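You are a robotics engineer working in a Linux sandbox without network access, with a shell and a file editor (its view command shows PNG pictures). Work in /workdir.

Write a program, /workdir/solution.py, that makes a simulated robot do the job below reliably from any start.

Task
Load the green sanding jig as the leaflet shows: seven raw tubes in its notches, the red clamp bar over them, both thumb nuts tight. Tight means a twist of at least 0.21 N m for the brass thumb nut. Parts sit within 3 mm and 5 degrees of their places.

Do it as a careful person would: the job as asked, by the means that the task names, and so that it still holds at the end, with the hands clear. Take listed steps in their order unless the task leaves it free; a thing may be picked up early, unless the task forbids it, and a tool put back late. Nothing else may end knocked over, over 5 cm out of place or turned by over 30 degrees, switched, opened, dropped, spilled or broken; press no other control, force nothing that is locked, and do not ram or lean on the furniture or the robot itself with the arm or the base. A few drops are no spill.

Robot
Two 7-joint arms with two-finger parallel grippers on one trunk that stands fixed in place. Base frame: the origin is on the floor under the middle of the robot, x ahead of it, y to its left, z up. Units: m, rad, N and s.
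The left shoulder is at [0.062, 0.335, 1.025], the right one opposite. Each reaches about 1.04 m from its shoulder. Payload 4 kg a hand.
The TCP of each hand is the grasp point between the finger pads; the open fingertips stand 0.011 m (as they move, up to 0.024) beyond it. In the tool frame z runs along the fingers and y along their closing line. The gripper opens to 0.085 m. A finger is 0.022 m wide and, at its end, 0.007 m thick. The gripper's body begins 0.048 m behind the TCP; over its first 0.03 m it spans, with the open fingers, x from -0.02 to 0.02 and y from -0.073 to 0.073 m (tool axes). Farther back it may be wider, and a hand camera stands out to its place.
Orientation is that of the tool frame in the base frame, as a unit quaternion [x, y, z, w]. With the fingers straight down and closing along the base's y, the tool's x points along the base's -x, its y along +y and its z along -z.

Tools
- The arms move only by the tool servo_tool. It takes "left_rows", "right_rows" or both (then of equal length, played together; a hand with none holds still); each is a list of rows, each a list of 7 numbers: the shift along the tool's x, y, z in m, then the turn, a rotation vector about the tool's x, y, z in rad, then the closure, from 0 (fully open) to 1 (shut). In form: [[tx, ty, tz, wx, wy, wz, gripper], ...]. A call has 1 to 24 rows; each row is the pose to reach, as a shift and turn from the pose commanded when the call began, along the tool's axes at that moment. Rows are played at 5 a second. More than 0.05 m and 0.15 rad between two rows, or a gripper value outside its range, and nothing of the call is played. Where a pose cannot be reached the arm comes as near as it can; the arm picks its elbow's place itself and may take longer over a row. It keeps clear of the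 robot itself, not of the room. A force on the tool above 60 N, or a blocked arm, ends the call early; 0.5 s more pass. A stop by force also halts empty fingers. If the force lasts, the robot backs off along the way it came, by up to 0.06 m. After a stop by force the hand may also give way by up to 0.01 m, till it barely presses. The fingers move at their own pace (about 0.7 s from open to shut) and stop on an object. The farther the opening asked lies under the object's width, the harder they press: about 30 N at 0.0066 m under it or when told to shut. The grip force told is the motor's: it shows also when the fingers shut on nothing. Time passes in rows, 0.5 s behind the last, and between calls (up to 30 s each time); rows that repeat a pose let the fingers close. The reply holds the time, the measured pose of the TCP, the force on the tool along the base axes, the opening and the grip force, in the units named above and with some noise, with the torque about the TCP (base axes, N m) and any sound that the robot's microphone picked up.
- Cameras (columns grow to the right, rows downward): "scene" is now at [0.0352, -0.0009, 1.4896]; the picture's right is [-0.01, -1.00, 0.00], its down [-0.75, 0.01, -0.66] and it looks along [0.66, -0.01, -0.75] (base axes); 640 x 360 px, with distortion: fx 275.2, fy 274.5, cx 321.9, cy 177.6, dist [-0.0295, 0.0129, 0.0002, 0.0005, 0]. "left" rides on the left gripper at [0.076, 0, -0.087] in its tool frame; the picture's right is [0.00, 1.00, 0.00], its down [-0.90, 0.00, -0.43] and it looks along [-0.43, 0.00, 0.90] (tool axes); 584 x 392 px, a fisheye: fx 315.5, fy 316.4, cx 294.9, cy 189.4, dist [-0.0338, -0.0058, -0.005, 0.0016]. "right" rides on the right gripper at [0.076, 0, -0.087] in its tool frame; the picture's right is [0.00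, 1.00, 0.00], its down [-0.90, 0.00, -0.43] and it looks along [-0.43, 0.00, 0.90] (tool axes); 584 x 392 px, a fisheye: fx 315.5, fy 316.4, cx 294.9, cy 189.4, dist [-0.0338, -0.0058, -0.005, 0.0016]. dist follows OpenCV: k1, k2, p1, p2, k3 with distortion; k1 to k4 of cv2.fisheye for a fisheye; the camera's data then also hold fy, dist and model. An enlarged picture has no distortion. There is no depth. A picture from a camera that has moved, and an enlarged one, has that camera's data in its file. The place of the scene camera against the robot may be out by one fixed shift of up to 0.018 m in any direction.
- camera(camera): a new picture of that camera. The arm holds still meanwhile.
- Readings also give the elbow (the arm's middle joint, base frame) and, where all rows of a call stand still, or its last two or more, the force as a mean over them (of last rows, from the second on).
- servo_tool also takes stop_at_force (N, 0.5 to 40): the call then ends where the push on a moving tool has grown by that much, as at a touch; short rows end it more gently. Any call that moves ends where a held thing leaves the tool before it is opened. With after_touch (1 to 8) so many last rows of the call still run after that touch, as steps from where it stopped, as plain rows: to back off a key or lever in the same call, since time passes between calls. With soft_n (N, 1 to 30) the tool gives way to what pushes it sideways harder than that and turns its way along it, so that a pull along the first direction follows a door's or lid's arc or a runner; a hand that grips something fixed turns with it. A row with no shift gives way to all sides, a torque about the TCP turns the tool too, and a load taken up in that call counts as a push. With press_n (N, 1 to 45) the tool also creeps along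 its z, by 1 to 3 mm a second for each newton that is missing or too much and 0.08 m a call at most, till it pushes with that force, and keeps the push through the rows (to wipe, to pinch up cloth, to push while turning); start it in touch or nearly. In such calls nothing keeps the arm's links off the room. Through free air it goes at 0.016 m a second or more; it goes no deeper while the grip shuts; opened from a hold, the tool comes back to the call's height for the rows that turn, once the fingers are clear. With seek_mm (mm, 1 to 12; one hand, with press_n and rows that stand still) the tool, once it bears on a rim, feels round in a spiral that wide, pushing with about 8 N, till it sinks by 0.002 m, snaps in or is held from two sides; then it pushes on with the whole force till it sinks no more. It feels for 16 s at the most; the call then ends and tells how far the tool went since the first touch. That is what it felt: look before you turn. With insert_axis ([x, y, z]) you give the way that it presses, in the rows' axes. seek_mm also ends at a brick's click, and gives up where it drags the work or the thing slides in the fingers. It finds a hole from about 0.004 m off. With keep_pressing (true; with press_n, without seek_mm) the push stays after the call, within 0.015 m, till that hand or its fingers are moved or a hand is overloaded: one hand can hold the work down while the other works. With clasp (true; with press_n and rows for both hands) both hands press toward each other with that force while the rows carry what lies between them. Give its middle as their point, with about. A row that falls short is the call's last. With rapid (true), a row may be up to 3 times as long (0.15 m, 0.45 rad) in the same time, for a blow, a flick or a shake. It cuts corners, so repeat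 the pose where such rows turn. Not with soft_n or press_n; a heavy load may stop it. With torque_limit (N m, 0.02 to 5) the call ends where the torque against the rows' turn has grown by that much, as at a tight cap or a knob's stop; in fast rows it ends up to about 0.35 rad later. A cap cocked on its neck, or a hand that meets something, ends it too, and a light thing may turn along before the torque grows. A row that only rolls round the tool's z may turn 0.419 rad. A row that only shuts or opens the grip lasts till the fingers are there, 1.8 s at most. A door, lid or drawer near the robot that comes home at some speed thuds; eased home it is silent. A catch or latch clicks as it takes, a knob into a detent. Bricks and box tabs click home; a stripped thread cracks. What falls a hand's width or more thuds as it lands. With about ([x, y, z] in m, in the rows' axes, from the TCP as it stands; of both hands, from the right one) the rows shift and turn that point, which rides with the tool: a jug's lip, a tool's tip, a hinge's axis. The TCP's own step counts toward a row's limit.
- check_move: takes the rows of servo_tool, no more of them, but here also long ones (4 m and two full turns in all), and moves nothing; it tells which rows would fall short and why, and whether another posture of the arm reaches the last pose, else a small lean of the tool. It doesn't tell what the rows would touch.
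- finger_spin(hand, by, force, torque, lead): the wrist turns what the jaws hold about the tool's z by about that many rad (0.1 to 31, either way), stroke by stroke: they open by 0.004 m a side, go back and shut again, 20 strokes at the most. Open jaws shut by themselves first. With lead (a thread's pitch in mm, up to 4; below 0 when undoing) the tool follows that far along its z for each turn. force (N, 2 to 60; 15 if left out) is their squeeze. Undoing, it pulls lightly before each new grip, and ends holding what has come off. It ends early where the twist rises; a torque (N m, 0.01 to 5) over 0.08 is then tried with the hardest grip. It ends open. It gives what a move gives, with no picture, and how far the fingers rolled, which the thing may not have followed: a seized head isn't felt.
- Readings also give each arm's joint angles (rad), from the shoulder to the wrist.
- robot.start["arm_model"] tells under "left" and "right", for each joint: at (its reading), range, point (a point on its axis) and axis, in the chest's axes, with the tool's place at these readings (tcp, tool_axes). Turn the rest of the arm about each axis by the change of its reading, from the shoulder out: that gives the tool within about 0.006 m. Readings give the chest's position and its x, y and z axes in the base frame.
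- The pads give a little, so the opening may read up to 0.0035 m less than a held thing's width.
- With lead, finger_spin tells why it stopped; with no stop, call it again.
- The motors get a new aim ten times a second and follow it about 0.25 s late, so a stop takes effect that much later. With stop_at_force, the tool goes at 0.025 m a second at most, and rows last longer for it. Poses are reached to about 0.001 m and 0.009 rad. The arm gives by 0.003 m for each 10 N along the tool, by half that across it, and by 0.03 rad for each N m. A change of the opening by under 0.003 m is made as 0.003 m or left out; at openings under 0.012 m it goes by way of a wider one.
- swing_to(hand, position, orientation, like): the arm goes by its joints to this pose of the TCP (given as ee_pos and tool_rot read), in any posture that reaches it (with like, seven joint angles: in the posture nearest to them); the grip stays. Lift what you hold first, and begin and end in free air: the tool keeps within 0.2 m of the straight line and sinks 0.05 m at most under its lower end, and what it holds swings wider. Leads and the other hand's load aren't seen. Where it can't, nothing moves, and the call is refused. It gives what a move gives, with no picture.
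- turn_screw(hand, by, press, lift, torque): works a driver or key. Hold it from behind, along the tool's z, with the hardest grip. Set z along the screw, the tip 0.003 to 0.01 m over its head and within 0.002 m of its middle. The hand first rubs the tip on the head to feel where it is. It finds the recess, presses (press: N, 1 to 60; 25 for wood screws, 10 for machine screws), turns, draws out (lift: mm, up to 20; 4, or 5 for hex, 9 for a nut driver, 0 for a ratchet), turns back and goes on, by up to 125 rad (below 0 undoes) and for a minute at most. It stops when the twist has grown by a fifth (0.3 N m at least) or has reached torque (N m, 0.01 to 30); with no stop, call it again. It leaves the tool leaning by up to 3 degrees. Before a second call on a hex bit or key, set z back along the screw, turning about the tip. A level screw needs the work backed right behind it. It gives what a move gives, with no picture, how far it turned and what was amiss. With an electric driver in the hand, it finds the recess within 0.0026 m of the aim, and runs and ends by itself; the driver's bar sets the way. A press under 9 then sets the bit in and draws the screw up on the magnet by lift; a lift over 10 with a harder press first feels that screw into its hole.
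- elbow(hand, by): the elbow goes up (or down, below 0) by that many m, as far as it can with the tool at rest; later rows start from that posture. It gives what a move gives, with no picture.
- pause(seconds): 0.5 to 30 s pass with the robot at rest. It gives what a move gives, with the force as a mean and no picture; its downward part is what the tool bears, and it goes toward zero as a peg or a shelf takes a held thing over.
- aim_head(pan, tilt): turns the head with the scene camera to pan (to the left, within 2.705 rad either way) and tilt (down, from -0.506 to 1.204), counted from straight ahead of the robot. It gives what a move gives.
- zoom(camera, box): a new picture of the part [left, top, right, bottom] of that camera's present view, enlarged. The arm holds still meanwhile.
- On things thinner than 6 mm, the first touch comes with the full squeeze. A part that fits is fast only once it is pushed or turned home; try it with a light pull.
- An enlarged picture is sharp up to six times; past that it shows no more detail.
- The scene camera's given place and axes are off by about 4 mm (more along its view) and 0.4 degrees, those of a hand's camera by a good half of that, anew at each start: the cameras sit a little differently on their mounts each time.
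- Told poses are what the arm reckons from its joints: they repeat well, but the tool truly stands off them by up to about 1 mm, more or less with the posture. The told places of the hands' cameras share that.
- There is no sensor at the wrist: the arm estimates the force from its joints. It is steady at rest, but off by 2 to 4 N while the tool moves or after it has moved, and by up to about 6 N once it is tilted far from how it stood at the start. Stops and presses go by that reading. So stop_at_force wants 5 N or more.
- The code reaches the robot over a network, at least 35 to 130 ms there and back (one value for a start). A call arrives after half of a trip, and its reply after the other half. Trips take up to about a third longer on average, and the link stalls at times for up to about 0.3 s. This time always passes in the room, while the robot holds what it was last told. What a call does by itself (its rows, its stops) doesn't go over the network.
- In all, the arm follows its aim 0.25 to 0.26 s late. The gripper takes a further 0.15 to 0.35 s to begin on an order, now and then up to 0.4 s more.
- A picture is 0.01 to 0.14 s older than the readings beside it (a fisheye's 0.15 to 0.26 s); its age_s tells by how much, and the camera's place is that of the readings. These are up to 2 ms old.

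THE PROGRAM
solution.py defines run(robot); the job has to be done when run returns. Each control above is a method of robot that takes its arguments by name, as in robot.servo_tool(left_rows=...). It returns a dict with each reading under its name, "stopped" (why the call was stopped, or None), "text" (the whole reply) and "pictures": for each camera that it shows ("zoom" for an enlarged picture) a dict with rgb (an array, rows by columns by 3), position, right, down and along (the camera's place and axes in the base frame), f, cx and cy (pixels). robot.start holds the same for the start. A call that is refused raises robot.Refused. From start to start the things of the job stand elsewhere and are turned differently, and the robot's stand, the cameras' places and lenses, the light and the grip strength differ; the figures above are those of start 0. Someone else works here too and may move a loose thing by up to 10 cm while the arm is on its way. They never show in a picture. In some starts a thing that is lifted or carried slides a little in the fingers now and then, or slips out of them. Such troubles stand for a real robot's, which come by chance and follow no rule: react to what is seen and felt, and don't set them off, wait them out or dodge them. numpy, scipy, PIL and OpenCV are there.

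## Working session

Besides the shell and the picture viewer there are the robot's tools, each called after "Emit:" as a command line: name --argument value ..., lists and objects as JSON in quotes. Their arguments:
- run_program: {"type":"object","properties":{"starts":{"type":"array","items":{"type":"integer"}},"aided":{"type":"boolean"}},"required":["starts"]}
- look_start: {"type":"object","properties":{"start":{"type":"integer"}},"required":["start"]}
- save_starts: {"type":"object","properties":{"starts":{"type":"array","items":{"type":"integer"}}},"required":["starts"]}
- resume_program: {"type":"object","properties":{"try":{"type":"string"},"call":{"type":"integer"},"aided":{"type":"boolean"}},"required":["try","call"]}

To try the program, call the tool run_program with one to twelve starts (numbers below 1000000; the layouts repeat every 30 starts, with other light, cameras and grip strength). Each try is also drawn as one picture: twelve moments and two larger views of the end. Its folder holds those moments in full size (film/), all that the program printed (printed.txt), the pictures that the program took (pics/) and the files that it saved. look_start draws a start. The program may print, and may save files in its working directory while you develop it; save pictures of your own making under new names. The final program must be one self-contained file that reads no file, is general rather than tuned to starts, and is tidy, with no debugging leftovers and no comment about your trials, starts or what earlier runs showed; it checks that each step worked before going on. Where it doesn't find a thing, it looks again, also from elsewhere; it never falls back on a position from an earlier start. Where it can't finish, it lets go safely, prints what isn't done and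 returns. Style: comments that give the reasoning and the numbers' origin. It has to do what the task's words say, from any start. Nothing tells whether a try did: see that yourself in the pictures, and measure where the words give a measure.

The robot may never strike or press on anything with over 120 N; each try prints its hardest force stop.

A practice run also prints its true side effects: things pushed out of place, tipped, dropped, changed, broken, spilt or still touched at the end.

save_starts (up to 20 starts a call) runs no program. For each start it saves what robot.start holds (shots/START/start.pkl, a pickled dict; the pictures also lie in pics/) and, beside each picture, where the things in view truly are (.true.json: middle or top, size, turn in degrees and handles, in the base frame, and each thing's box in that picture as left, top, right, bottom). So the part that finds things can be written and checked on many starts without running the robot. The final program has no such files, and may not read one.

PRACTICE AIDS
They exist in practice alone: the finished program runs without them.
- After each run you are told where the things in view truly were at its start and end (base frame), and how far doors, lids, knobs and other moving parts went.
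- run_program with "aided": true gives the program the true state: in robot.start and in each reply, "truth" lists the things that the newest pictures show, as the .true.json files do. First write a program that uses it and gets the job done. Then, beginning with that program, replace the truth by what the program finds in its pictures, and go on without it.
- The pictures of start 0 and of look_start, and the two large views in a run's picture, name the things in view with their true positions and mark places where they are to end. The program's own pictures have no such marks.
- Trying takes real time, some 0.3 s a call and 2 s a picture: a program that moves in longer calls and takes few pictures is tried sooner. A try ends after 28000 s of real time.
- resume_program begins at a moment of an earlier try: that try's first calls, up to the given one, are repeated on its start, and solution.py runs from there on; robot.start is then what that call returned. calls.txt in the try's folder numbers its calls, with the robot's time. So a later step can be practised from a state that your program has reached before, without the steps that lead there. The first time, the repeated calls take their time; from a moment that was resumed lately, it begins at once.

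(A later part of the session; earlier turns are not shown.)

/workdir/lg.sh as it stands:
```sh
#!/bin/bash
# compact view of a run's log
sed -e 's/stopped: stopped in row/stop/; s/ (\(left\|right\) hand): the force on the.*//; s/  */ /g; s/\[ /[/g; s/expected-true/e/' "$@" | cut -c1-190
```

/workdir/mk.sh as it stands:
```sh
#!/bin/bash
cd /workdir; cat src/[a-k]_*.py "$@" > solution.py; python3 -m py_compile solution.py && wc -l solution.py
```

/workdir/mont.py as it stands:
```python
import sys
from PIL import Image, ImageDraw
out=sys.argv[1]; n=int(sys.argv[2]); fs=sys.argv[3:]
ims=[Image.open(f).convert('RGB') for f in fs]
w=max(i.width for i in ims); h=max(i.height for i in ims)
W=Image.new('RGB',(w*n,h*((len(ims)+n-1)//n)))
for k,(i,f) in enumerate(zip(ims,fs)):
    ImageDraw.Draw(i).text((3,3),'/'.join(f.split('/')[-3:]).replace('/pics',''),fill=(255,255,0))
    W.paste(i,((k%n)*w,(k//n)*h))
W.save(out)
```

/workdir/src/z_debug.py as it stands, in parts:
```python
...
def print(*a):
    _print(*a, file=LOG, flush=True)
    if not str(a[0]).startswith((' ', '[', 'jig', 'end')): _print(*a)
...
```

Emit:
run_program --starts '[1020,1021,1022,1023,1024,1025,1026,1027,1028,1029,1030,1031]'

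```text
start 1020: the program ran to its end; ended at 1010 s after 503 calls; force stops 0; side effects: none; picture: runs/031_start1020/film.png
truly, at the start (base frame, m): raw tube middle [0.706, -0.374, 0.762], turned -2.0 degrees; raw tube middle [0.707, -0.343, 0.762], turned -2.0 degrees; raw tube middle [0.709, -0.312, 0.762], turned -2.0 degrees; raw tube middle [0.71, -0.281, 0.762], turned -2.0 degrees; raw tube middle [0.711, -0.25, 0.762], turned -2.0 degrees; raw tube middle [0.712, -0.219, 0.762], turned -2.0 degrees; raw tube middle [0.714, -0.188, 0.762], turned -2.0 degrees; red clamp bar middle [0.755, 0.157, 0.746], turned 2.0 degrees; brass thumb nut middle [0.584, 0.228, 0.748], turned -80.0 degrees; brass thumb nut middle [0.708, 0.257, 0.748], turned -104.0 degrees; long wooden cradle middle [0.71, -0.281, 0.751], turned -2.0 degrees
truly, at the end (base frame, m): raw tube middle [0.735, -0.106, 0.768], turned 0.0 degrees; raw tube middle [0.734, -0.078, 0.768], turned 0.0 degrees; raw tube middle [0.734, -0.05, 0.768], turned 0.0 degrees; raw tube middle [0.734, -0.022, 0.768], turned 0.0 degrees; raw tube middle [0.735, 0.006, 0.768], turned 0.0 degrees; raw tube middle [0.734, 0.034, 0.768], turned 0.0 degrees; raw tube middle [0.735, 0.063, 0.768], turned 0.0 degrees; red clamp bar middle [0.624, -0.021, 0.78], turned -90.0 degrees; brass thumb nut middle [0.625, 0.091, 0.794], turned -76.0 degrees; brass thumb nut middle [0.625, -0.135, 0.794], turned -108.0 degrees; long wooden cradle middle [0.71, -0.281, 0.751], turned -2.0 degrees
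Done: the jig is loaded and both nuts are tight.

start 1021: the program ran to its end; ended at 1134 s after 570 calls; force stops 0; side effects: none; picture: runs/031_start1021/film.png
truly, at the start (base frame, m): raw tube middle [0.661, -0.327, 0.762], turned -3.0 degrees; raw tube middle [0.663, -0.296, 0.762], turned -3.0 degrees; raw tube middle [0.664, -0.265, 0.762], turned -3.0 degrees; raw tube middle [0.665, -0.234, 0.762], turned -3.0 degrees; raw tube middle [0.61, 0.1, 0.758], turned -96.0 degrees; raw tube middle [0.668, -0.172, 0.762], turned -3.0 degrees; raw tube middle [0.669, -0.141, 0.762], turned -3.0 degrees; red clamp bar middle [0.66, 0.195, 0.746], turned -179.0 degrees; brass thumb nut middle [0.593, 0.355, 0.748], turned 20.0 degrees; brass thumb nut middle [0.528, 0.277, 0.748], turned 109.0 degrees; long wooden cradle middle [0.665, -0.234, 0.751], turned -3.0 degrees
truly, at the end (base frame, m): raw tube middle [0.685, -0.056, 0.768], turned 0.0 degrees; raw tube middle [0.684, -0.027, 0.768], turned 0.0 degrees; raw tube middle [0.685, 0.0, 0.768], turned 0.0 degrees; raw tube middle [0.684, 0.028, 0.768], turned 0.0 degrees; raw tube middle [0.685, 0.112, 0.768], turned 0.0 degrees; raw tube middle [0.685, 0.057, 0.768], turned 0.0 degrees; raw tube middle [0.686, 0.084, 0.768], turned 0.0 degrees; red clamp bar middle [0.575, 0.028, 0.78], turned 90.0 degrees; brass thumb nut middle [0.575, -0.085, 0.794], turned -165.0 degrees; brass thumb nut middle [0.575, 0.141, 0.794], turned 88.0 degrees; long wooden cradle middle [0.665, -0.235, 0.751], turned -2.0 degrees
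Done: the jig is loaded and both nuts are tight.

start 1022: the program ran to its end; ended at 1085 s after 567 calls; force stops 0; side effects: none; picture: runs/031_start1022/film.png
truly, at the start (base frame, m): raw tube middle [0.618, -0.334, 0.762], turned 0.0 degrees; raw tube middle [0.618, -0.303, 0.762], turned 0.0 degrees; raw tube middle [0.618, -0.272, 0.762], turned 0.0 degrees; raw tube middle [0.618, -0.241, 0.762], turned 0.0 degrees; raw tube middle [0.618, -0.21, 0.762], turned 0.0 degrees; raw tube middle [0.618, -0.179, 0.762], turned 0.0 degrees; raw tube middle [0.618, -0.148, 0.762], turned 0.0 degrees; red clamp bar middle [0.674, 0.223, 0.746], turned -7.0 degrees; brass thumb nut middle [0.804, 0.304, 0.748], turned 6.0 degrees; brass thumb nut middle [0.712, 0.298, 0.748], turned 115.0 degrees; long wooden cradle middle [0.618, -0.241, 0.751], turned 0.0 degrees; leaflet middle [0.919, 0.028, 0.885], turned -90.0 degrees
truly, at the end (base frame, m): raw tube middle [0.685, -0.056, 0.768], turned 0.0 degrees; raw tube middle [0.686, -0.027, 0.768], turned 0.0 degrees; raw tube middle [0.686, 0.001, 0.768], turned 0.0 degrees; raw tube middle [0.685, 0.028, 0.768], turned 0.0 degrees; raw tube middle [0.685, 0.056, 0.768], turned 0.0 degrees; raw tube middle [0.684, 0.085, 0.768], turned 0.0 degrees; raw tube middle [0.685, 0.113, 0.768], turned 0.0 degrees; red clamp bar middle [0.575, 0.027, 0.78], turned -90.0 degrees; brass thumb nut middle [0.575, -0.085, 0.794], turned 2.0 degrees; brass thumb nut middle [0.575, 0.141, 0.794], turned 91.0 degrees; long wooden cradle middle [0.618, -0.241, 0.751], turned 0.0 degrees
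Done: the jig is loaded and both nuts are tight.

start 1023: the program ran to its end; ended at 665 s after 367 calls; force stops 0; side effects: none; picture: runs/031_start1023/film.png
truly, at the start (base frame, m): raw tube middle [0.66, -0.375, 0.762], turned -3.0 degrees; raw tube middle [0.662, -0.344, 0.762], turned -3.0 degrees; raw tube middle [0.664, -0.313, 0.762], turned -3.0 degrees; raw tube middle [0.665, -0.282, 0.762], turned -3.0 degrees; raw tube middle [0.667, -0.251, 0.762], turned -3.0 degrees; raw tube middle [0.669, -0.22, 0.762], turned -3.0 degrees; raw tube middle [0.73, 0.053, 0.757], turned -106.0 degrees; red clamp bar middle [0.676, 0.169, 0.746], turned -1.0 degrees; brass thumb nut middle [0.608, 0.25, 0.748], turned 18.0 degrees; brass thumb nut middle [0.772, 0.242, 0.748], turned -157.0 degrees; long wooden cradle middle [0.665, -0.282, 0.751], turned -3.0 degrees; leaflet middle [0.919, -0.022, 0.885], turned -90.0 degrees
truly, at the end (base frame, m): raw tube middle [0.685, -0.106, 0.768], turned 0.0 degrees; raw tube middle [0.686, -0.078, 0.768], turned 0.0 degrees; raw tube middle [0.685, -0.05, 0.768], turned 0.0 degrees; raw tube middle [0.686, -0.022, 0.768], turned 0.0 degrees; raw tube middle [0.686, 0.007, 0.768], turned 0.0 degrees; raw tube middle [0.686, 0.035, 0.768], turned 0.0 degrees; raw tube middle [0.686, 0.062, 0.768], turned 0.0 degrees; red clamp bar middle [0.572, -0.021, 0.793], turned -91.0 degrees; brass thumb nut middle [0.608, 0.25, 0.748], turned 18.0 degrees; brass thumb nut middle [0.772, 0.242, 0.748], turned -157.0 degrees; long wooden cradle middle [0.665, -0.284, 0.751], turned -3.0 degrees
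Looking again: the bar does not go down into its place
Looking again: stopped in row 6 (left hand): the arm was blocked
Looking again: stopped in row 6 (right hand): the arm was blocked
Looking again: the arm fell short
Looking again: the arm fell short
Looking again: the arm fell short
Looking again: stopped in row 6 (right hand): the arm was blocked
Looking again: stopped in row 6 (left hand): the arm was blocked
Looking again: the arm fell short
Looking again: the arm fell short
Looking again: the arm fell short
Not done, as go after go went wrong: 1 bar(s) not in place, 2 nut(s) not in place, the left nut not tight, the right nut not tight.

start 1024: the program ran to its end; ended at 1086 s after 567 calls; force stops 0; side effects: none; picture: runs/031_start1024/film.png
truly, at the start (base frame, m): raw tube middle [0.674, -0.325, 0.762], turned -2.0 degrees; raw tube middle [0.674, -0.294, 0.762], turned -2.0 degrees; raw tube middle [0.675, -0.263, 0.762], turned -2.0 degrees; raw tube middle [0.676, -0.232, 0.762], turned -2.0 degrees; raw tube middle [0.677, -0.201, 0.762], turned -2.0 degrees; raw tube middle [0.678, -0.17, 0.762], turned -2.0 degrees; raw tube middle [0.678, -0.139, 0.762], turned -2.0 degrees; red clamp bar middle [0.75, 0.342, 0.746], turned 3.0 degrees; brass thumb nut middle [0.683, 0.253, 0.748], turned 118.0 degrees; brass thumb nut middle [0.799, 0.226, 0.748], turned 114.0 degrees; long wooden cradle middle [0.676, -0.232, 0.751], turned -2.0 degrees
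truly, at the end (base frame, m): raw tube middle [0.685, -0.056, 0.768], turned 0.0 degrees; raw tube middle [0.685, -0.028, 0.768], turned 0.0 degrees; raw tube middle [0.685, 0.0, 0.768], turned 0.0 degrees; raw tube middle [0.685, 0.028, 0.768], turned 0.0 degrees; raw tube middle [0.685, 0.056, 0.768], turned 0.0 degrees; raw tube middle [0.685, 0.084, 0.768], turned 0.0 degrees; raw tube middle [0.685, 0.113, 0.768], turned 0.0 degrees; red clamp bar middle [0.575, 0.029, 0.78], turned -90.0 degrees; brass thumb nut middle [0.575, 0.141, 0.794], turned 98.0 degrees; brass thumb nut middle [0.575, -0.085, 0.794], turned 111.0 degrees; long wooden cradle middle [0.676, -0.232, 0.751], turned -2.0 degrees
Done: the jig is loaded and both nuts are tight.

start 1025: the program ran to its end; ended at 1103 s after 567 calls; force stops 0; side effects: none; picture: runs/031_start1025/film.png
truly, at the start (base frame, m): raw tube middle [0.677, -0.373, 0.762], turned -2.0 degrees; raw tube middle [0.678, -0.342, 0.762], turned -2.0 degrees; raw tube middle [0.679, -0.311, 0.762], turned -2.0 degrees; raw tube middle [0.68, -0.28, 0.762], turned -2.0 degrees; raw tube middle [0.681, -0.249, 0.762], turned -2.0 degrees; raw tube middle [0.682, -0.218, 0.762], turned -2.0 degrees; raw tube middle [0.683, -0.187, 0.762], turned -2.0 degrees; red clamp bar middle [0.645, 0.151, 0.746], turned -3.0 degrees; brass thumb nut middle [0.756, 0.234, 0.748], turned 6.0 degrees; brass thumb nut middle [0.547, 0.23, 0.748], turned -175.0 degrees; long wooden cradle middle [0.68, -0.28, 0.751], turned -2.0 degrees
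truly, at the end (base frame, m): raw tube middle [0.685, -0.106, 0.768], turned 0.0 degrees; raw tube middle [0.686, -0.078, 0.768], turned 0.0 degrees; raw tube middle [0.685, -0.05, 0.768], turned 0.0 degrees; raw tube middle [0.686, -0.022, 0.768], turned 0.0 degrees; raw tube middle [0.685, 0.006, 0.768], turned 0.0 degrees; raw tube middle [0.685, 0.034, 0.768], turned 0.0 degrees; raw tube middle [0.685, 0.062, 0.768], turned 0.0 degrees; red clamp bar middle [0.576, -0.022, 0.78], turned -90.0 degrees; brass thumb nut middle [0.575, -0.135, 0.794], turned 0.0 degrees; brass thumb nut middle [0.575, 0.091, 0.794], turned -177.0 degrees; long wooden cradle middle [0.68, -0.28, 0.751], turned -2.0 degrees
Done: the jig is loaded and both nuts are tight.

start 1026: the program ran to its end; ended at 1088 s after 569 calls; force stops 0; side effects: none; picture: runs/031_start1026/film.png
truly, at the start (base frame, m): raw tube middle [0.685, -0.323, 0.762], turned 0.0 degrees; raw tube middle [0.685, -0.292, 0.762], turned 0.0 degrees; raw tube middle [0.685, -0.261, 0.762], turned 0.0 degrees; raw tube middle [0.685, -0.23, 0.762], turned 0.0 degrees; raw tube middle [0.712, -0.356, 0.746], turned 178.0 degrees; raw tube middle [0.685, -0.168, 0.762], turned 0.0 degrees; raw tube middle [0.634, 0.07, 0.759], turned -103.0 degrees; red clamp bar middle [0.614, 0.227, 0.746], turned 27.0 degrees; brass thumb nut middle [0.785, 0.244, 0.748], turned -134.0 degrees; brass thumb nut middle [0.578, 0.331, 0.748], turned 83.0 degrees; long wooden cradle middle [0.685, -0.23, 0.751], turned 0.0 degrees; leaflet middle [0.919, 0.028, 0.885], turned -90.0 degrees
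truly, at the end (base frame, m): raw tube middle [0.686, -0.028, 0.768], turned 0.0 degrees; raw tube middle [0.685, 0.0, 0.768], turned 0.0 degrees; raw tube middle [0.684, 0.028, 0.768], turned 0.0 degrees; raw tube middle [0.684, 0.056, 0.768], turned 0.0 degrees; raw tube middle [0.685, -0.056, 0.768], turned -180.0 degrees; raw tube middle [0.685, 0.084, 0.768], turned 0.0 degrees; raw tube middle [0.685, 0.112, 0.768], turned 0.0 degrees; red clamp bar middle [0.575, 0.029, 0.78], turned -90.0 degrees; brass thumb nut middle [0.575, 0.141, 0.794], turned -158.0 degrees; brass thumb nut middle [0.575, -0.085, 0.794], turned -14.0 degrees; long wooden cradle middle [0.685, -0.23, 0.751], turned 0.0 degrees
Done: the jig is loaded and both nuts are tight.

start 1027: the program ran to its end; ended at 1114 s after 580 calls; force stops 0; side effects: none; picture: runs/031_start1027/film.png
truly, at the start (base frame, m): raw tube middle [0.671, -0.372, 0.762], turned -2.0 degrees; raw tube middle [0.672, -0.341, 0.762], turned -2.0 degrees; raw tube middle [0.674, -0.31, 0.762], turned -2.0 degrees; raw tube middle [0.675, -0.279, 0.762], turned -2.0 degrees; raw tube middle [0.676, -0.248, 0.762], turned -2.0 degrees; raw tube middle [0.677, -0.217, 0.762], turned -2.0 degrees; raw tube middle [0.678, -0.186, 0.762], turned -2.0 degrees; red clamp bar middle [0.701, 0.18, 0.746], turned 4.0 degrees; brass thumb nut middle [0.635, 0.29, 0.748], turned 102.0 degrees; brass thumb nut middle [0.53, 0.249, 0.748], turned -154.0 degrees; long wooden cradle middle [0.675, -0.279, 0.751], turned -2.0 degrees
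truly, at the end (base frame, m): raw tube middle [0.684, -0.106, 0.768], turned 0.0 degrees; raw tube middle [0.686, -0.078, 0.768], turned 0.0 degrees; raw tube middle [0.685, -0.05, 0.768], turned 0.0 degrees; raw tube middle [0.686, -0.022, 0.768], turned 0.0 degrees; raw tube middle [0.686, 0.007, 0.768], turned 0.0 degrees; raw tube middle [0.685, 0.034, 0.768], turned 0.0 degrees; raw tube middle [0.685, 0.062, 0.768], turned 0.0 degrees; red clamp bar middle [0.575, -0.022, 0.78], turned -90.0 degrees; brass thumb nut middle [0.575, -0.135, 0.794], turned 75.0 degrees; brass thumb nut middle [0.575, 0.091, 0.794], turned -175.0 degrees; long wooden cradle middle [0.675, -0.279, 0.751], turned -2.0 degrees
Looking again: stopped in row 10 (left hand): the force on the tool changed by as much as was asked
Done: the jig is loaded and both nuts are tight.

start 1028: the program ran to its end; ended at 1077 s after 566 calls; force stops 0; side effects: none; picture: runs/031_start1028/film.png
truly, at the start (base frame, m): raw tube middle [0.685, -0.273, 0.762], turned 0.0 degrees; raw tube middle [0.685, -0.242, 0.762], turned 0.0 degrees; raw tube middle [0.685, -0.211, 0.762], turned 0.0 degrees; raw tube middle [0.685, -0.18, 0.762], turned 0.0 degrees; raw tube middle [0.685, -0.149, 0.762], turned 0.0 degrees; raw tube middle [0.685, -0.118, 0.762], turned 0.0 degrees; raw tube middle [0.685, -0.087, 0.762], turned 0.0 degrees; red clamp bar middle [0.67, 0.25, 0.746], turned -1.0 degrees; brass thumb nut middle [0.613, 0.325, 0.748], turned 67.0 degrees; brass thumb nut middle [0.704, 0.325, 0.748], turned -91.0 degrees; long wooden cradle middle [0.685, -0.18, 0.751], turned 0.0 degrees
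truly, at the end (base frame, m): raw tube middle [0.684, -0.007, 0.768], turned 0.0 degrees; raw tube middle [0.685, 0.023, 0.768], turned 0.0 degrees; raw tube middle [0.685, 0.051, 0.768], turned 0.0 degrees; raw tube middle [0.686, 0.078, 0.768], turned 0.0 degrees; raw tube middle [0.685, 0.106, 0.768], turned 0.0 degrees; raw tube middle [0.686, 0.134, 0.768], turned 0.0 degrees; raw tube middle [0.685, 0.162, 0.768], turned 0.0 degrees; red clamp bar middle [0.576, 0.078, 0.78], turned -90.0 degrees; brass thumb nut middle [0.575, 0.191, 0.794], turned 42.0 degrees; brass thumb nut middle [0.575, -0.035, 0.794], turned -97.0 degrees; long wooden cradle middle [0.685, -0.18, 0.751], turned 0.0 degrees
Done: the jig is loaded and both nuts are tight.

start 1029: the program ran to its end; ended at 652 s after 344 calls; force stops 0; side effects: none; picture: runs/031_start1029/film.png
truly, at the start (base frame, m): raw tube middle [0.675, -0.271, 0.762], turned -1.0 degrees; raw tube middle [0.676, -0.24, 0.762], turned -1.0 degrees; raw tube middle [0.677, -0.209, 0.762], turned -1.0 degrees; raw tube middle [0.72, 0.132, 0.757], turned 62.0 degrees; raw tube middle [0.678, -0.147, 0.762], turned -1.0 degrees; raw tube middle [0.679, -0.116, 0.762], turned -1.0 degrees; raw tube middle [0.679, -0.085, 0.762], turned -1.0 degrees; red clamp bar middle [0.675, 0.258, 0.746], turned -2.0 degrees; brass thumb nut middle [0.644, 0.351, 0.748], turned -169.0 degrees; brass thumb nut middle [0.788, 0.321, 0.748], turned -68.0 degrees; long wooden cradle middle [0.677, -0.178, 0.751], turned -1.0 degrees
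truly, at the end (base frame, m): raw tube middle [0.684, -0.006, 0.768], turned 0.0 degrees; raw tube middle [0.685, 0.022, 0.768], turned 0.0 degrees; raw tube middle [0.686, 0.05, 0.768], turned 0.0 degrees; raw tube middle [0.684, 0.162, 0.768], turned 0.0 degrees; raw tube middle [0.685, 0.079, 0.768], turned 0.0 degrees; raw tube middle [0.684, 0.107, 0.768], turned 0.0 degrees; raw tube middle [0.685, 0.134, 0.768], turned 0.0 degrees; red clamp bar middle [0.656, 0.218, 0.746], turned 0.0 degrees; brass thumb nut middle [0.644, 0.351, 0.748], turned -169.0 degrees; brass thumb nut middle [0.788, 0.321, 0.748], turned -68.0 degrees; long wooden cradle middle [0.677, -0.178, 0.751], turned -1.0 degrees
Looking again: stopped in row 10 (left hand): the held thing left the tool
Looking again: there is no room to take the bar
Looking again: there is no room to take the bar
Looking again: there is no room to take the bar
Looking again: there is no room to take the bar
Looking again: there is no room to take the bar
Looking again: there is no room to take the bar
Looking again: there is no room to take the bar
Looking again: there is no room to take the bar
Looking again: there is no room to take the bar
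Looking again: there is no room to take the bar
Not done, as go after go went wrong: 1 bar(s) not in place, 2 nut(s) not in place, the left nut not tight, the right nut not tight.

start 1030: the program ran to its end; ended at 1084 s after 569 calls; force stops 0; side effects: none; picture: runs/031_start1030/film.png
truly, at the start (base frame, m): raw tube middle [0.679, -0.334, 0.762], turned 3.0 degrees; raw tube middle [0.677, -0.303, 0.762], turned 3.0 degrees; raw tube middle [0.676, -0.272, 0.762], turned 3.0 degrees; raw tube middle [0.758, -0.237, 0.762], turned 2.0 degrees; raw tube middle [0.673, -0.21, 0.762], turned 3.0 degrees; raw tube middle [0.671, -0.179, 0.762], turned 3.0 degrees; raw tube middle [0.646, 0.018, 0.756], turned 82.0 degrees; red clamp bar middle [0.639, 0.232, 0.746], turned -8.0 degrees; brass thumb nut middle [0.714, 0.308, 0.748], turned -6.0 degrees; brass thumb nut middle [0.789, 0.299, 0.748], turned -153.0 degrees; long wooden cradle middle [0.674, -0.241, 0.751], turned 3.0 degrees
truly, at the end (base frame, m): raw tube middle [0.685, 0.0, 0.768], turned 0.0 degrees; raw tube middle [0.685, 0.029, 0.768], turned 0.0 degrees; raw tube middle [0.685, 0.056, 0.768], turned 0.0 degrees; raw tube middle [0.685, -0.028, 0.768], turned 0.0 degrees; raw tube middle [0.685, -0.056, 0.768], turned 0.0 degrees; raw tube middle [0.685, 0.084, 0.768], turned 0.0 degrees; raw tube middle [0.684, 0.112, 0.768], turned -180.0 degrees; red clamp bar middle [0.575, 0.029, 0.78], turned -90.0 degrees; brass thumb nut middle [0.575, 0.141, 0.794], turned -29.0 degrees; brass thumb nut middle [0.575, -0.085, 0.794], turned -154.0 degrees; long wooden cradle middle [0.674, -0.241, 0.751], turned 3.0 degrees
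Done: the jig is loaded and both nuts are tight.

start 1031: the program ran to its end; ended at 1118 s after 594 calls; force stops 0; side effects: none; picture: runs/031_start1031/film.png
truly, at the start (base frame, m): raw tube middle [0.685, -0.273, 0.762], turned 0.0 degrees; raw tube middle [0.685, -0.242, 0.762], turned 0.0 degrees; raw tube middle [0.685, -0.211, 0.762], turned 0.0 degrees; raw tube middle [0.645, -0.149, 0.762], turned 180.0 degrees; raw tube middle [0.733, 0.164, 0.758], turned -74.0 degrees; raw tube middle [0.685, -0.118, 0.762], turned 0.0 degrees; raw tube middle [0.685, -0.087, 0.762], turned 0.0 degrees; red clamp bar middle [0.618, 0.262, 0.746], turned -17.0 degrees; brass thumb nut middle [0.562, 0.348, 0.748], turned -9.0 degrees; brass thumb nut middle [0.721, 0.352, 0.748], turned 100.0 degrees; long wooden cradle middle [0.685, -0.18, 0.751], turned 0.0 degrees
truly, at the end (base frame, m): raw tube middle [0.686, 0.023, 0.768], turned 0.0 degrees; raw tube middle [0.686, 0.079, 0.768], turned 0.0 degrees; raw tube middle [0.685, 0.051, 0.768], turned 0.0 degrees; raw tube middle [0.684, -0.006, 0.768], turned -180.0 degrees; raw tube middle [0.685, 0.163, 0.768], turned 0.0 degrees; raw tube middle [0.685, 0.106, 0.768], turned 0.0 degrees; raw tube middle [0.684, 0.135, 0.768], turned 0.0 degrees; red clamp bar middle [0.575, 0.078, 0.78], turned -90.0 degrees; brass thumb nut middle [0.575, -0.035, 0.794], turned -20.0 degrees; brass thumb nut middle [0.575, 0.191, 0.794], turned 80.0 degrees; long wooden cradle middle [0.685, -0.18, 0.751], turned 0.0 degrees
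Looking again: the fingers do not hold the tube
Looking again: the fingers do not hold the nut
Done: the jig is loaded and both nuts are tight.
```

View /workdir/runs/031_start1023/film.png

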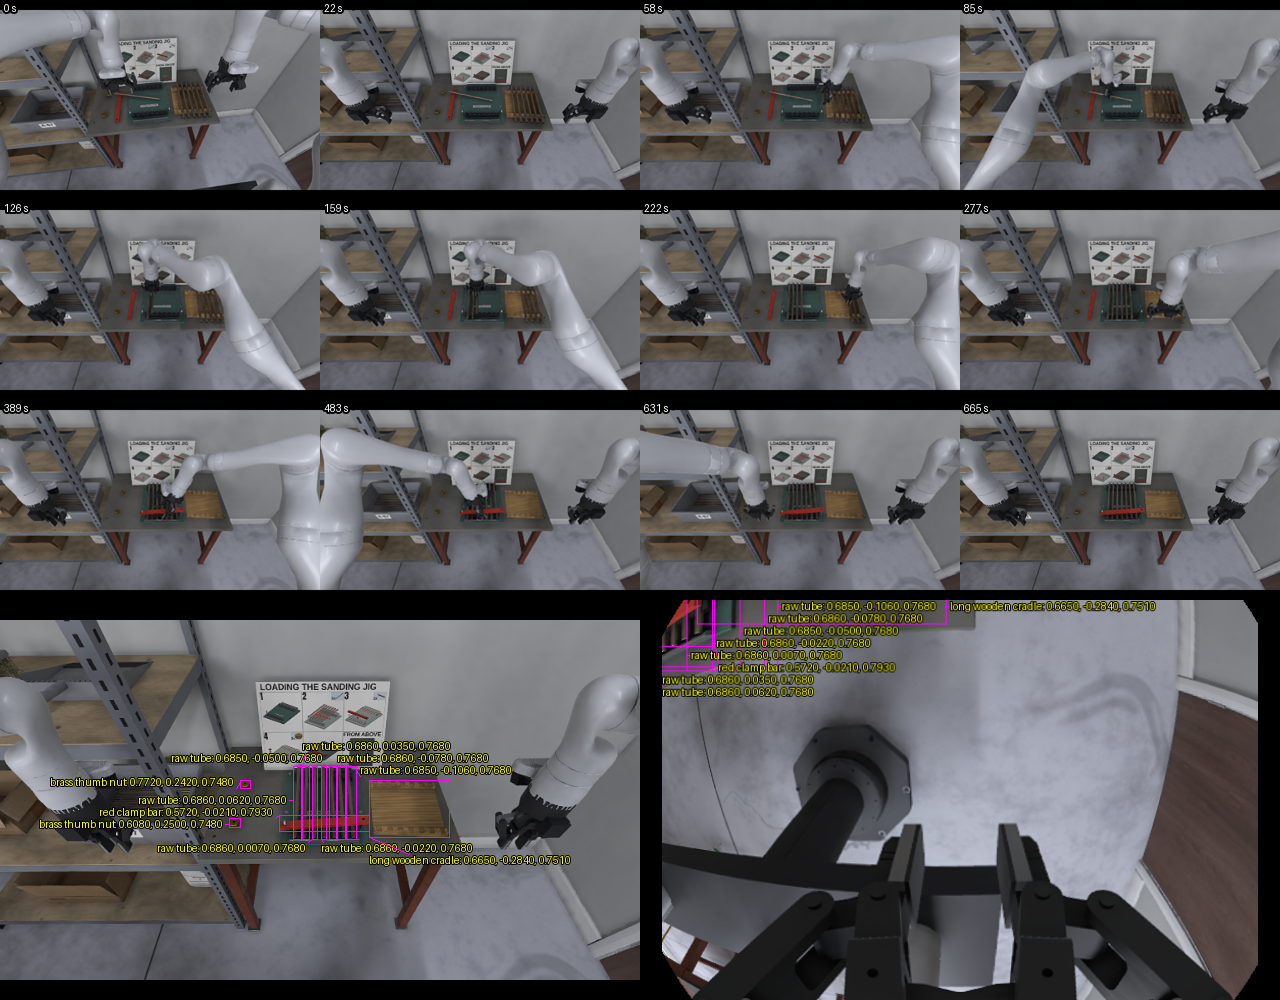

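```bash
cd /workdir
ls runs/031_start1023 runs/031_start1023/pics | head -30; sed -n '185,225p' runs/031_start1023/calls.txt | cut -c1-260
```

```text
runs/031_start1023:
calls.txt
film
film.png
pics
printed.txt
solution.py

runs/031_start1023/pics:
000_left.json
000_left.png
000_right.json
000_right.png
000_scene.json
000_scene.png
012_scene.json
012_scene.png
013_zoom.json
013_zoom.png
014_zoom.json
014_zoom.png
015_zoom.json
015_zoom.png
016_zoom.json
016_zoom.png
020_zoom.json
020_zoom.png
022_zoom.json
022_zoom.png
025_zoom.json
185 335.6 s servo_tool
186 336.9 s servo_tool
187 338.0 s servo_tool
188 340.0 s servo_tool
189 341.6 s servo_tool
190 345.6 s servo_tool
191 348.0 s servo_tool
192 348.1 s zoom
193 348.2 s zoom
194 352.1 s servo_tool
195 356.5 s servo_tool
196 356.6 s zoom
197 358.4 s servo_tool
198 358.5 s zoom
199 360.5 s servo_tool
200 363.5 s servo_tool
201 365.4 s servo_tool
202 365.5 s zoom
203 367.8 s servo_tool
204 369.0 s servo_tool
205 370.7 s servo_tool
206 372.5 s servo_tool
207 376.7 s servo_tool
208 379.1 s servo_tool
209 379.2 s zoom
210 379.4 s zoom
211 383.4 s servo_tool
212 386.0 s servo_tool
213 388.6 s servo_tool
214 388.7 s zoom
215 390.5 s servo_tool
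216 390.6 s zoom
217 393.1 s servo_tool
218 396.1 s servo_tool
219 398.2 s servo_tool
220 398.3 s zoom
221 400.6 s servo_tool
222 401.8 s servo_tool
223 402.9 s servo_tool
224 404.7 s servo_tool
225 408.9 s servo_tool
```

```bash
cd /workdir && cat tmp/notight.py; ./mk.sh src/z_debug.py tmp/notight.py; sed -n '160,186p' runs/031_start1023/calls.txt
```

```text
Job.tighten = lambda job: job.twists.update({p: [1, 1] for p in PLACES[NUT]})
1473 solution.py
160 287.1 s servo_tool
161 288.5 s servo_tool
162 288.6 s zoom
163 292.4 s servo_tool
164 295.0 s servo_tool
165 298.0 s servo_tool
166 299.2 s servo_tool
167 301.2 s servo_tool
168 303.6 s servo_tool
169 305.8 s servo_tool
170 305.9 s zoom
171 306.1 s zoom
172 310.0 s servo_tool
173 312.4 s servo_tool
174 312.5 s zoom
175 314.4 s servo_tool
176 314.4 s zoom
177 316.3 s servo_tool
178 318.9 s servo_tool
179 321.5 s servo_tool
180 323.2 s servo_tool
181 323.3 s zoom
182 326.1 s servo_tool
183 328.7 s servo_tool
184 331.5 s servo_tool
185 335.6 s servo_tool
186 336.9 s servo_tool
```

Emit:
run_program --starts '[1023,1029,1027,1031]' --aided true

```text
start 1023: the program ran to its end; ended at 427 s after 229 calls; force stops 0; side effects: none; picture: runs/032_start1023/film.png
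truly, at the start (base frame, m): raw tube middle [0.66, -0.375, 0.762], turned -3.0 degrees; raw tube middle [0.662, -0.344, 0.762], turned -3.0 degrees; raw tube middle [0.664, -0.313, 0.762], turned -3.0 degrees; raw tube middle [0.665, -0.282, 0.762], turned -3.0 degrees; raw tube middle [0.667, -0.251, 0.762], turned -3.0 degrees; raw tube middle [0.669, -0.22, 0.762], turned -3.0 degrees; raw tube middle [0.73, 0.053, 0.757], turned -106.0 degrees; red clamp bar middle [0.676, 0.169, 0.746], turned -1.0 degrees; brass thumb nut middle [0.608, 0.25, 0.748], turned 18.0 degrees; brass thumb nut middle [0.772, 0.242, 0.748], turned -157.0 degrees; long wooden cradle middle [0.665, -0.282, 0.751], turned -3.0 degrees; leaflet middle [0.919, -0.022, 0.885], turned -90.0 degrees
truly, at the end (base frame, m): raw tube middle [0.685, -0.106, 0.768], turned 0.0 degrees; raw tube middle [0.685, -0.078, 0.768], turned 0.0 degrees; raw tube middle [0.684, -0.049, 0.768], turned 0.0 degrees; raw tube middle [0.686, -0.022, 0.768], turned 0.0 degrees; raw tube middle [0.685, 0.006, 0.768], turned 0.0 degrees; raw tube middle [0.686, 0.034, 0.768], turned 0.0 degrees; raw tube middle [0.685, 0.062, 0.768], turned 0.0 degrees; red clamp bar middle [0.576, -0.023, 0.781], turned -90.0 degrees; brass thumb nut middle [0.575, 0.091, 0.802], turned -5.0 degrees; brass thumb nut middle [0.575, -0.135, 0.802], turned 135.0 degrees; long wooden cradle middle [0.665, -0.283, 0.751], turned -3.0 degrees
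Done: the jig is loaded and both nuts are tight.

start 1029: the program ran to its end; ended at 423 s after 226 calls; force stops 0; side effects: none; picture: runs/032_start1029/film.png
truly, at the start (base frame, m): raw tube middle [0.675, -0.271, 0.762], turned -1.0 degrees; raw tube middle [0.676, -0.24, 0.762], turned -1.0 degrees; raw tube middle [0.677, -0.209, 0.762], turned -1.0 degrees; raw tube middle [0.72, 0.132, 0.757], turned 62.0 degrees; raw tube middle [0.678, -0.147, 0.762], turned -1.0 degrees; raw tube middle [0.679, -0.116, 0.762], turned -1.0 degrees; raw tube middle [0.679, -0.085, 0.762], turned -1.0 degrees; red clamp bar middle [0.675, 0.258, 0.746], turned -2.0 degrees; brass thumb nut middle [0.644, 0.351, 0.748], turned -169.0 degrees; brass thumb nut middle [0.788, 0.321, 0.748], turned -68.0 degrees; long wooden cradle middle [0.677, -0.178, 0.751], turned -1.0 degrees
truly, at the end (base frame, m): raw tube middle [0.684, -0.006, 0.768], turned 0.0 degrees; raw tube middle [0.686, 0.022, 0.768], turned 0.0 degrees; raw tube middle [0.685, 0.05, 0.768], turned 0.0 degrees; raw tube middle [0.684, 0.162, 0.768], turned 0.0 degrees; raw tube middle [0.686, 0.078, 0.768], turned 0.0 degrees; raw tube middle [0.686, 0.106, 0.768], turned 0.0 degrees; raw tube middle [0.685, 0.134, 0.768], turned 0.0 degrees; red clamp bar middle [0.576, 0.078, 0.78], turned -90.0 degrees; brass thumb nut middle [0.575, 0.191, 0.802], turned 168.0 degrees; brass thumb nut middle [0.575, -0.035, 0.802], turned -113.0 degrees; long wooden cradle middle [0.677, -0.178, 0.751], turned -1.0 degrees
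Done: the jig is loaded and both nuts are tight.

start 1027: the program ran to its end; ended at 416 s after 227 calls; force stops 0; side effects: none; picture: runs/032_start1027/film.png
truly, at the start (base frame, m): raw tube middle [0.671, -0.372, 0.762], turned -2.0 degrees; raw tube middle [0.672, -0.341, 0.762], turned -2.0 degrees; raw tube middle [0.674, -0.31, 0.762], turned -2.0 degrees; raw tube middle [0.675, -0.279, 0.762], turned -2.0 degrees; raw tube middle [0.676, -0.248, 0.762], turned -2.0 degrees; raw tube middle [0.677, -0.217, 0.762], turned -2.0 degrees; raw tube middle [0.678, -0.186, 0.762], turned -2.0 degrees; red clamp bar middle [0.701, 0.18, 0.746], turned 4.0 degrees; brass thumb nut middle [0.635, 0.29, 0.748], turned 102.0 degrees; brass thumb nut middle [0.53, 0.249, 0.748], turned -154.0 degrees; long wooden cradle middle [0.675, -0.279, 0.751], turned -2.0 degrees
truly, at the end (base frame, m): raw tube middle [0.685, -0.106, 0.768], turned 0.0 degrees; raw tube middle [0.686, -0.078, 0.768], turned 0.0 degrees; raw tube middle [0.685, -0.05, 0.768], turned 0.0 degrees; raw tube middle [0.686, -0.022, 0.768], turned 0.0 degrees; raw tube middle [0.686, 0.007, 0.768], turned 0.0 degrees; raw tube middle [0.685, 0.034, 0.768], turned 0.0 degrees; raw tube middle [0.684, 0.063, 0.768], turned 0.0 degrees; red clamp bar middle [0.575, -0.023, 0.781], turned -90.0 degrees; brass thumb nut middle [0.575, -0.135, 0.802], turned 33.0 degrees; brass thumb nut middle [0.575, 0.091, 0.802], turned -177.0 degrees; long wooden cradle middle [0.675, -0.279, 0.751], turned -2.0 degrees
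Done: the jig is loaded and both nuts are tight.

start 1031: the program ran to its end; ended at 509 s after 287 calls; force stops 0; side effects: none; picture: runs/032_start1031/film.png
truly, at the start (base frame, m): raw tube middle [0.685, -0.273, 0.762], turned 0.0 degrees; raw tube middle [0.685, -0.242, 0.762], turned 0.0 degrees; raw tube middle [0.685, -0.211, 0.762], turned 0.0 degrees; raw tube middle [0.645, -0.149, 0.762], turned 180.0 degrees; raw tube middle [0.733, 0.164, 0.758], turned -74.0 degrees; raw tube middle [0.685, -0.118, 0.762], turned 0.0 degrees; raw tube middle [0.685, -0.087, 0.762], turned 0.0 degrees; red clamp bar middle [0.618, 0.262, 0.746], turned -17.0 degrees; brass thumb nut middle [0.562, 0.348, 0.748], turned -9.0 degrees; brass thumb nut middle [0.721, 0.352, 0.748], turned 100.0 degrees; long wooden cradle middle [0.685, -0.18, 0.751], turned 0.0 degrees
truly, at the end (base frame, m): raw tube middle [0.685, 0.022, 0.768], turned 0.0 degrees; raw tube middle [0.685, 0.051, 0.768], turned 0.0 degrees; raw tube middle [0.685, 0.079, 0.768], turned 0.0 degrees; raw tube middle [0.685, -0.006, 0.768], turned 180.0 degrees; raw tube middle [0.685, 0.163, 0.768], turned 0.0 degrees; raw tube middle [0.685, 0.107, 0.768], turned 0.0 degrees; raw tube middle [0.684, 0.134, 0.768], turned 0.0 degrees; red clamp bar middle [0.575, 0.078, 0.78], turned -90.0 degrees; brass thumb nut middle [0.575, 0.191, 0.802], turned -32.0 degrees; brass thumb nut middle [0.575, -0.035, 0.802], turned 57.0 degrees; long wooden cradle middle [0.685, -0.18, 0.751], turned 0.0 degrees
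Looking again: the tube does not go down into its place
Looking again: the tube does not go down into its place
Looking again: the tube is not where it was seen
Looking again: the tube is not where it was seen
Done: the jig is loaded and both nuts are tight.
```

```bash
cd /workdir && cat mkres.py; cat > tmp/peek.py <<'EOF'
def run(robot):
    o = robot.start
    print(o['text'][:900])
    o = robot.camera(camera='scene')
    for t in o.get('truth') or []:
        if 'bar' in t['name'] or 'nut' in t['name']: print(t['name'], t['centre'], t['yaw'], t['tilt'])
EOF
cp tmp/peek.py solution.py; python3 mont.py tmp/m.png 2 runs/031_start1023/pics/{174,176,181,192}_zoom.png; ./lg.sh runs/032_start1031/log.txt | grep -B8 -A6 Looking
```

```text
import sys,pickle,glob,numpy as np
run,body=sys.argv[1:3]
D=pickle.load(open(f'runs/{run}/views.pkl','rb'))
cal={d['cam']:(d['setting'].tolist(),None if d['grey'] is None else d['grey'].tolist()) for d in D['log']}
s=int(run.split('start')[1])%30
st=pickle.load(open(f'shots/{s}/start.pkl','rb'))
code=''.join(open(f).read() for f in sorted(glob.glob('src/[a-k]_*.py')))+f'''
def run(robot):
    start=dict(robot.pause(seconds=0.5))
    start['arm_model']={st['arm_model']!r}
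    start['pictures']={{n:robot.camera(camera=n)['pictures'][n] for n in ('left','right','scene')}}
    robot.start=start
    job=Job(robot); job.head=Camera(robot,'scene',start['pictures']['scene'],JIG_GUESS)
    for c in [job.head]+[a.eye for a in job.arms]:
        c.setting,c.grey=map(np.array,{cal!r}[c.name])
    DBG['jig']=np.array({D['jig'].tolist()!r})
    go(job)
'''+open(body).read()+open('src/z_debug.py').read()
open('solution.py','w').write(code)
 [88] carried gap 12.3 e [1. 0. -0.3] h0 t0
 put e [0. -1. -0.] h0 t0
[96] t 165 survey ctttttttbnn seated [2.2 1. 1.8] moved ['tube[0. 29. 28. 0. 0.]']
 located tube[-40.1 -226.7 22.1 -0.5 0. ] err [-0.1 0.3 0.1] h-9 t0 -> ('[-0.2 0.8 6.7] h-11 t0', 'sup 0.42', 'p-19')
 [101] right along 0 tilt 0.30 beyond 17.5 open 31 h -1 roll 0.0 -> tube[0. 0. 28. -0. 0.] roll 0.0 via 0
 end tube 0.31 -0.50 0.50 -0.26
 [106] carried gap 12.3 e [0. 0. 6.7] h0 t1
 [108] stop 8
Looking again: the tube does not go down into its place
 [112] stop 6
[118] t 207 survey ctttttttbnn seated [2. 1.1 1.7] moved []
 located tube[-1. -289.5 22. 0.1 -0. ] err [-1. -0.5 0. ] h2 t0 -> ('[0.4 -0.5 0. ] h3 t0', 'sup 0.67', 'p-0')
 located tube[-1. -320.4 22. 0.1 -0. ] err [-1. -0.4 0. ] h1 t0 -> ('[0.4 -1. 0. ] h5 t0', 'sup 0.68', 'p-0')
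 [123] right along 0 tilt 0.30 beyond 17.5 open 19 h 0 roll 0.0 -> tube[0. 0. 28. -0. 0.] roll 0.0 via 0
 end tube 0.49 -0.50 0.50 -0.50
--
 [164] carried gap 12.3 e [0. 0. -0.3] h0 t0
 put e [0. 0. -0.] h0 t0
[172] t 309 survey ctttttttbnn seated [1.9 2.2 1.5 1.8 1.5 1.5] moved ['tube[0. -56. 28. 0. 0.]']
 located tube[-40.2 -226.8 22.1 -0.4 0. ] err [-0.2 0.2 0.1] h-7 t0 -> ('[-0. 0.9 6.6] h-10 t0', 'sup 0.49', 'p-19')
 [177] right along 0 tilt 0.15 beyond 17.5 open 31 h -1 roll 0.0 -> tube[0. -84. 28. 0. 0.] roll 0.0 via 0
 end tube -0.50 -0.50 0.50 -0.23
 [182] carried gap 12.3 e [0. 1. 6.7] h0 t1
 [184] stop 9
Looking again: the tube does not go down into its place
 [188] stop 5
[194] t 349 survey ctttttttbnn seated [2.1 1.8 1.6 1.7 1.5 1.6] moved ['tube[-39. -226. 22. 179. 0.]']
 located tube[-39.5 -226.5 22.1 -0.7 0. ] err [-0.5 -0.5 0.1] h6 t0 -> None
Looking again: the tube is not where it was seen
[204] t 364 survey ctttttttbnn seated [2.1 1.5 1.1 1.7 1.5 1.5] moved []
 located tube[-39.7 -226.5 22.1 -0.7 0. ] err [-0.7 -0.5 0.1] h5 t0 -> None
Looking again: the tube is not where it was seen
[213] t 377 survey ctttttttbnn seated [1.8 2.2 1.5 1.6 1.9 1.6] moved []
 located tube[-39.8 -226.5 22.1 -0.7 0. ] err [-0.8 -0.5 0.1] h6 t0 -> ('[0.3 -0.8 0. ] h8 t0', 'sup 0.58', 'p-0')
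 [218] right along -20 tilt 0.00 beyond 17.5 open 31 h -1 roll 0.0 -> tube[0. -84. 28. 0. 0.] roll 0.0 via 0
 end tube -0.50 -0.50 0.50 -0.50
 [223] carried gap 12.3 e [0. 0. 0.7] h0 t0
 put e [0. 0. -0.] h0 t0Traceback (most recent call last):
  File "/workdir/mont.py", line 4, in <module>
    ims=[Image.open(f).convert('RGB') for f in fs]
         ~~~~~~~~~~^^^
    fp = builtins.open(filename, "rb")
FileNotFoundError: [Errno 2] No such file or directory: 'runs/031_start1023/pics/174_zoom.png'
```

Emit:
resume_program --try "031_start1023" --call 183 --aided true

```text
start 1023: the program ran to its end; ended at 329 s after 1 calls; force stops 0; side effects: sj bar is still touched; picture: runs/033_start1023/film.png
truly, at the start (base frame, m): raw tube middle [0.66, -0.375, 0.762], turned -3.0 degrees; raw tube middle [0.662, -0.344, 0.762], turned -3.0 degrees; raw tube middle [0.664, -0.313, 0.762], turned -3.0 degrees; raw tube middle [0.665, -0.282, 0.762], turned -3.0 degrees; raw tube middle [0.667, -0.251, 0.762], turned -3.0 degrees; raw tube middle [0.669, -0.22, 0.762], turned -3.0 degrees; raw tube middle [0.73, 0.053, 0.757], turned -106.0 degrees; red clamp bar middle [0.676, 0.169, 0.746], turned -1.0 degrees; brass thumb nut middle [0.608, 0.25, 0.748], turned 18.0 degrees; brass thumb nut middle [0.772, 0.242, 0.748], turned -157.0 degrees; long wooden cradle middle [0.665, -0.282, 0.751], turned -3.0 degrees; leaflet middle [0.919, -0.022, 0.885], turned -90.0 degrees
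truly, at the end (base frame, m): raw tube middle [0.685, -0.106, 0.768], turned 0.0 degrees; raw tube middle [0.686, -0.078, 0.768], turned 0.0 degrees; raw tube middle [0.685, -0.05, 0.768], turned 0.0 degrees; raw tube middle [0.686, -0.022, 0.768], turned 0.0 degrees; raw tube middle [0.686, 0.007, 0.768], turned 0.0 degrees; raw tube middle [0.686, 0.035, 0.768], turned 0.0 degrees; raw tube middle [0.686, 0.062, 0.768], turned 0.0 degrees; red clamp bar middle [0.577, -0.022, 0.822], turned -90.0 degrees; brass thumb nut middle [0.608, 0.25, 0.748], turned 18.0 degrees; brass thumb nut middle [0.772, 0.242, 0.748], turned -157.0 degrees; long wooden cradle middle [0.665, -0.284, 0.751], turned -3.0 degrees; leaflet middle [0.919, -0.022, 0.885], turned -90.0 degrees
clock: 328.7
left_ee_pos: [0.5765, -0.0223, 0.8414]
left_tool_rot: [0.71, -0.705, 0.0, -0.001]
left_force: [-1.4, 0.2, -1.5]
left_mean force: [-1.46, 0.16, -1.42]
left_moment: [0.0, 0.0, 0.03]
left_finger_gap: 0.024
left_grasp_force: 40.7
left_joint angles: [0.349, 1.012, -0.613, 1.038, 0.545, 1.236, 0.661]
left_elbow: [0.3958, 0.215, 1.2511]
right_ee_pos: [0.39, -0.4095, 0.9705]
right_tool_rot: [1.0, -0.001, -0.001, 0.001]
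right_force: [0.0, 0.7, -0.2]
right_mean force: [0.05, 0.77, -0.16]
right_moment: [-0.17, -0.1, 0.04]
right_finger_gap: 0.0173
right_grasp_force: 0.2
right_joint angles: [-0.513, 0.182, -0.321, 1.93, 0.068, 1.04, 0.161]
right_elbow: [0.1219, -0.3711, 1.439]
left joints allow a turn about the tool's z of: [2.618, -4.363]
chest position: [-0.0001, 0.0001, 1.025]
chest axes: [[1.0, 0.0, 0.0], [0.0, 1.0, 0.0], [0.0, 0.0, 1.0]]
head pan, tilt: [-0.002, 0.838]
red clamp bar [0.577, -0.022, 0.822] -90.0 0
brass thumb nut [0.608, 0.25, 0.748] 18.0 0
brass thumb nut [0.772, 0.242, 0.748] -157.0 0
```

Emit:
resume_program --try "031_start1023" --call 185 --aided true

```text
start 1023: the program ran to its end; ended at 336 s after 1 calls; force stops 0; side effects: sj bar is still touched; picture: runs/034_start1023/film.png
truly, at the start (base frame, m): raw tube middle [0.66, -0.375, 0.762], turned -3.0 degrees; raw tube middle [0.662, -0.344, 0.762], turned -3.0 degrees; raw tube middle [0.664, -0.313, 0.762], turned -3.0 degrees; raw tube middle [0.665, -0.282, 0.762], turned -3.0 degrees; raw tube middle [0.667, -0.251, 0.762], turned -3.0 degrees; raw tube middle [0.669, -0.22, 0.762], turned -3.0 degrees; raw tube middle [0.73, 0.053, 0.757], turned -106.0 degrees; red clamp bar middle [0.676, 0.169, 0.746], turned -1.0 degrees; brass thumb nut middle [0.608, 0.25, 0.748], turned 18.0 degrees; brass thumb nut middle [0.772, 0.242, 0.748], turned -157.0 degrees; long wooden cradle middle [0.665, -0.282, 0.751], turned -3.0 degrees; leaflet middle [0.919, -0.022, 0.885], turned -90.0 degrees
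truly, at the end (base frame, m): raw tube middle [0.685, -0.106, 0.768], turned 0.0 degrees; raw tube middle [0.686, -0.078, 0.768], turned 0.0 degrees; raw tube middle [0.685, -0.05, 0.768], turned 0.0 degrees; raw tube middle [0.686, -0.022, 0.768], turned 0.0 degrees; raw tube middle [0.686, 0.007, 0.768], turned 0.0 degrees; raw tube middle [0.686, 0.035, 0.768], turned 0.0 degrees; raw tube middle [0.686, 0.062, 0.768], turned 0.0 degrees; red clamp bar middle [0.575, -0.021, 0.793], turned -89.0 degrees; brass thumb nut middle [0.608, 0.25, 0.748], turned 18.0 degrees; brass thumb nut middle [0.772, 0.242, 0.748], turned -157.0 degrees; long wooden cradle middle [0.665, -0.284, 0.751], turned -3.0 degrees; leaflet middle [0.919, -0.022, 0.885], turned -90.0 degrees
clock: 335.6
left_ee_pos: [0.5752, -0.0199, 0.8121]
left_tool_rot: [0.71, -0.703, 0.024, 0.024]
left_force: [-3.0, -0.7, -2.6]
left_mean force: [-2.8, 0.17, 1.58]
left_moment: [0.33, -0.03, -0.12]
left_finger_gap: 0.024
left_grasp_force: 40.7
left_joint angles: [0.293, 1.025, -0.625, 1.138, 0.536, 1.094, 0.665]
left_elbow: [0.4038, 0.233, 1.2471]
right_ee_pos: [0.39, -0.4095, 0.9705]
right_tool_rot: [1.0, -0.001, -0.001, 0.001]
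right_force: [-0.1, 0.8, 0.0]
right_mean force: [-0.03, 0.84, -0.07]
right_moment: [-0.2, -0.1, 0.04]
right_finger_gap: 0.0173
right_grasp_force: 0.2
right_joint angles: [-0.513, 0.182, -0.321, 1.93, 0.068, 1.04, 0.161]
right_elbow: [0.1219, -0.3711, 1.439]
left joints allow a turn about the tool's z of: [2.618, -4.538]
the left tool went since the first touch: [-0.0018, 0.0028, -0.0127]
chest position: [-0.0001, 0.0001, 1.025]
chest axes: [[1.0, 0.0, 0.0], [0.0, 
red clamp bar [0.575, -0.021, 0.793] -89.0 7
brass thumb nut [0.608, 0.25, 0.748] 18.0 0
brass thumb nut [0.772, 0.242, 0.748] -157.0 0
```

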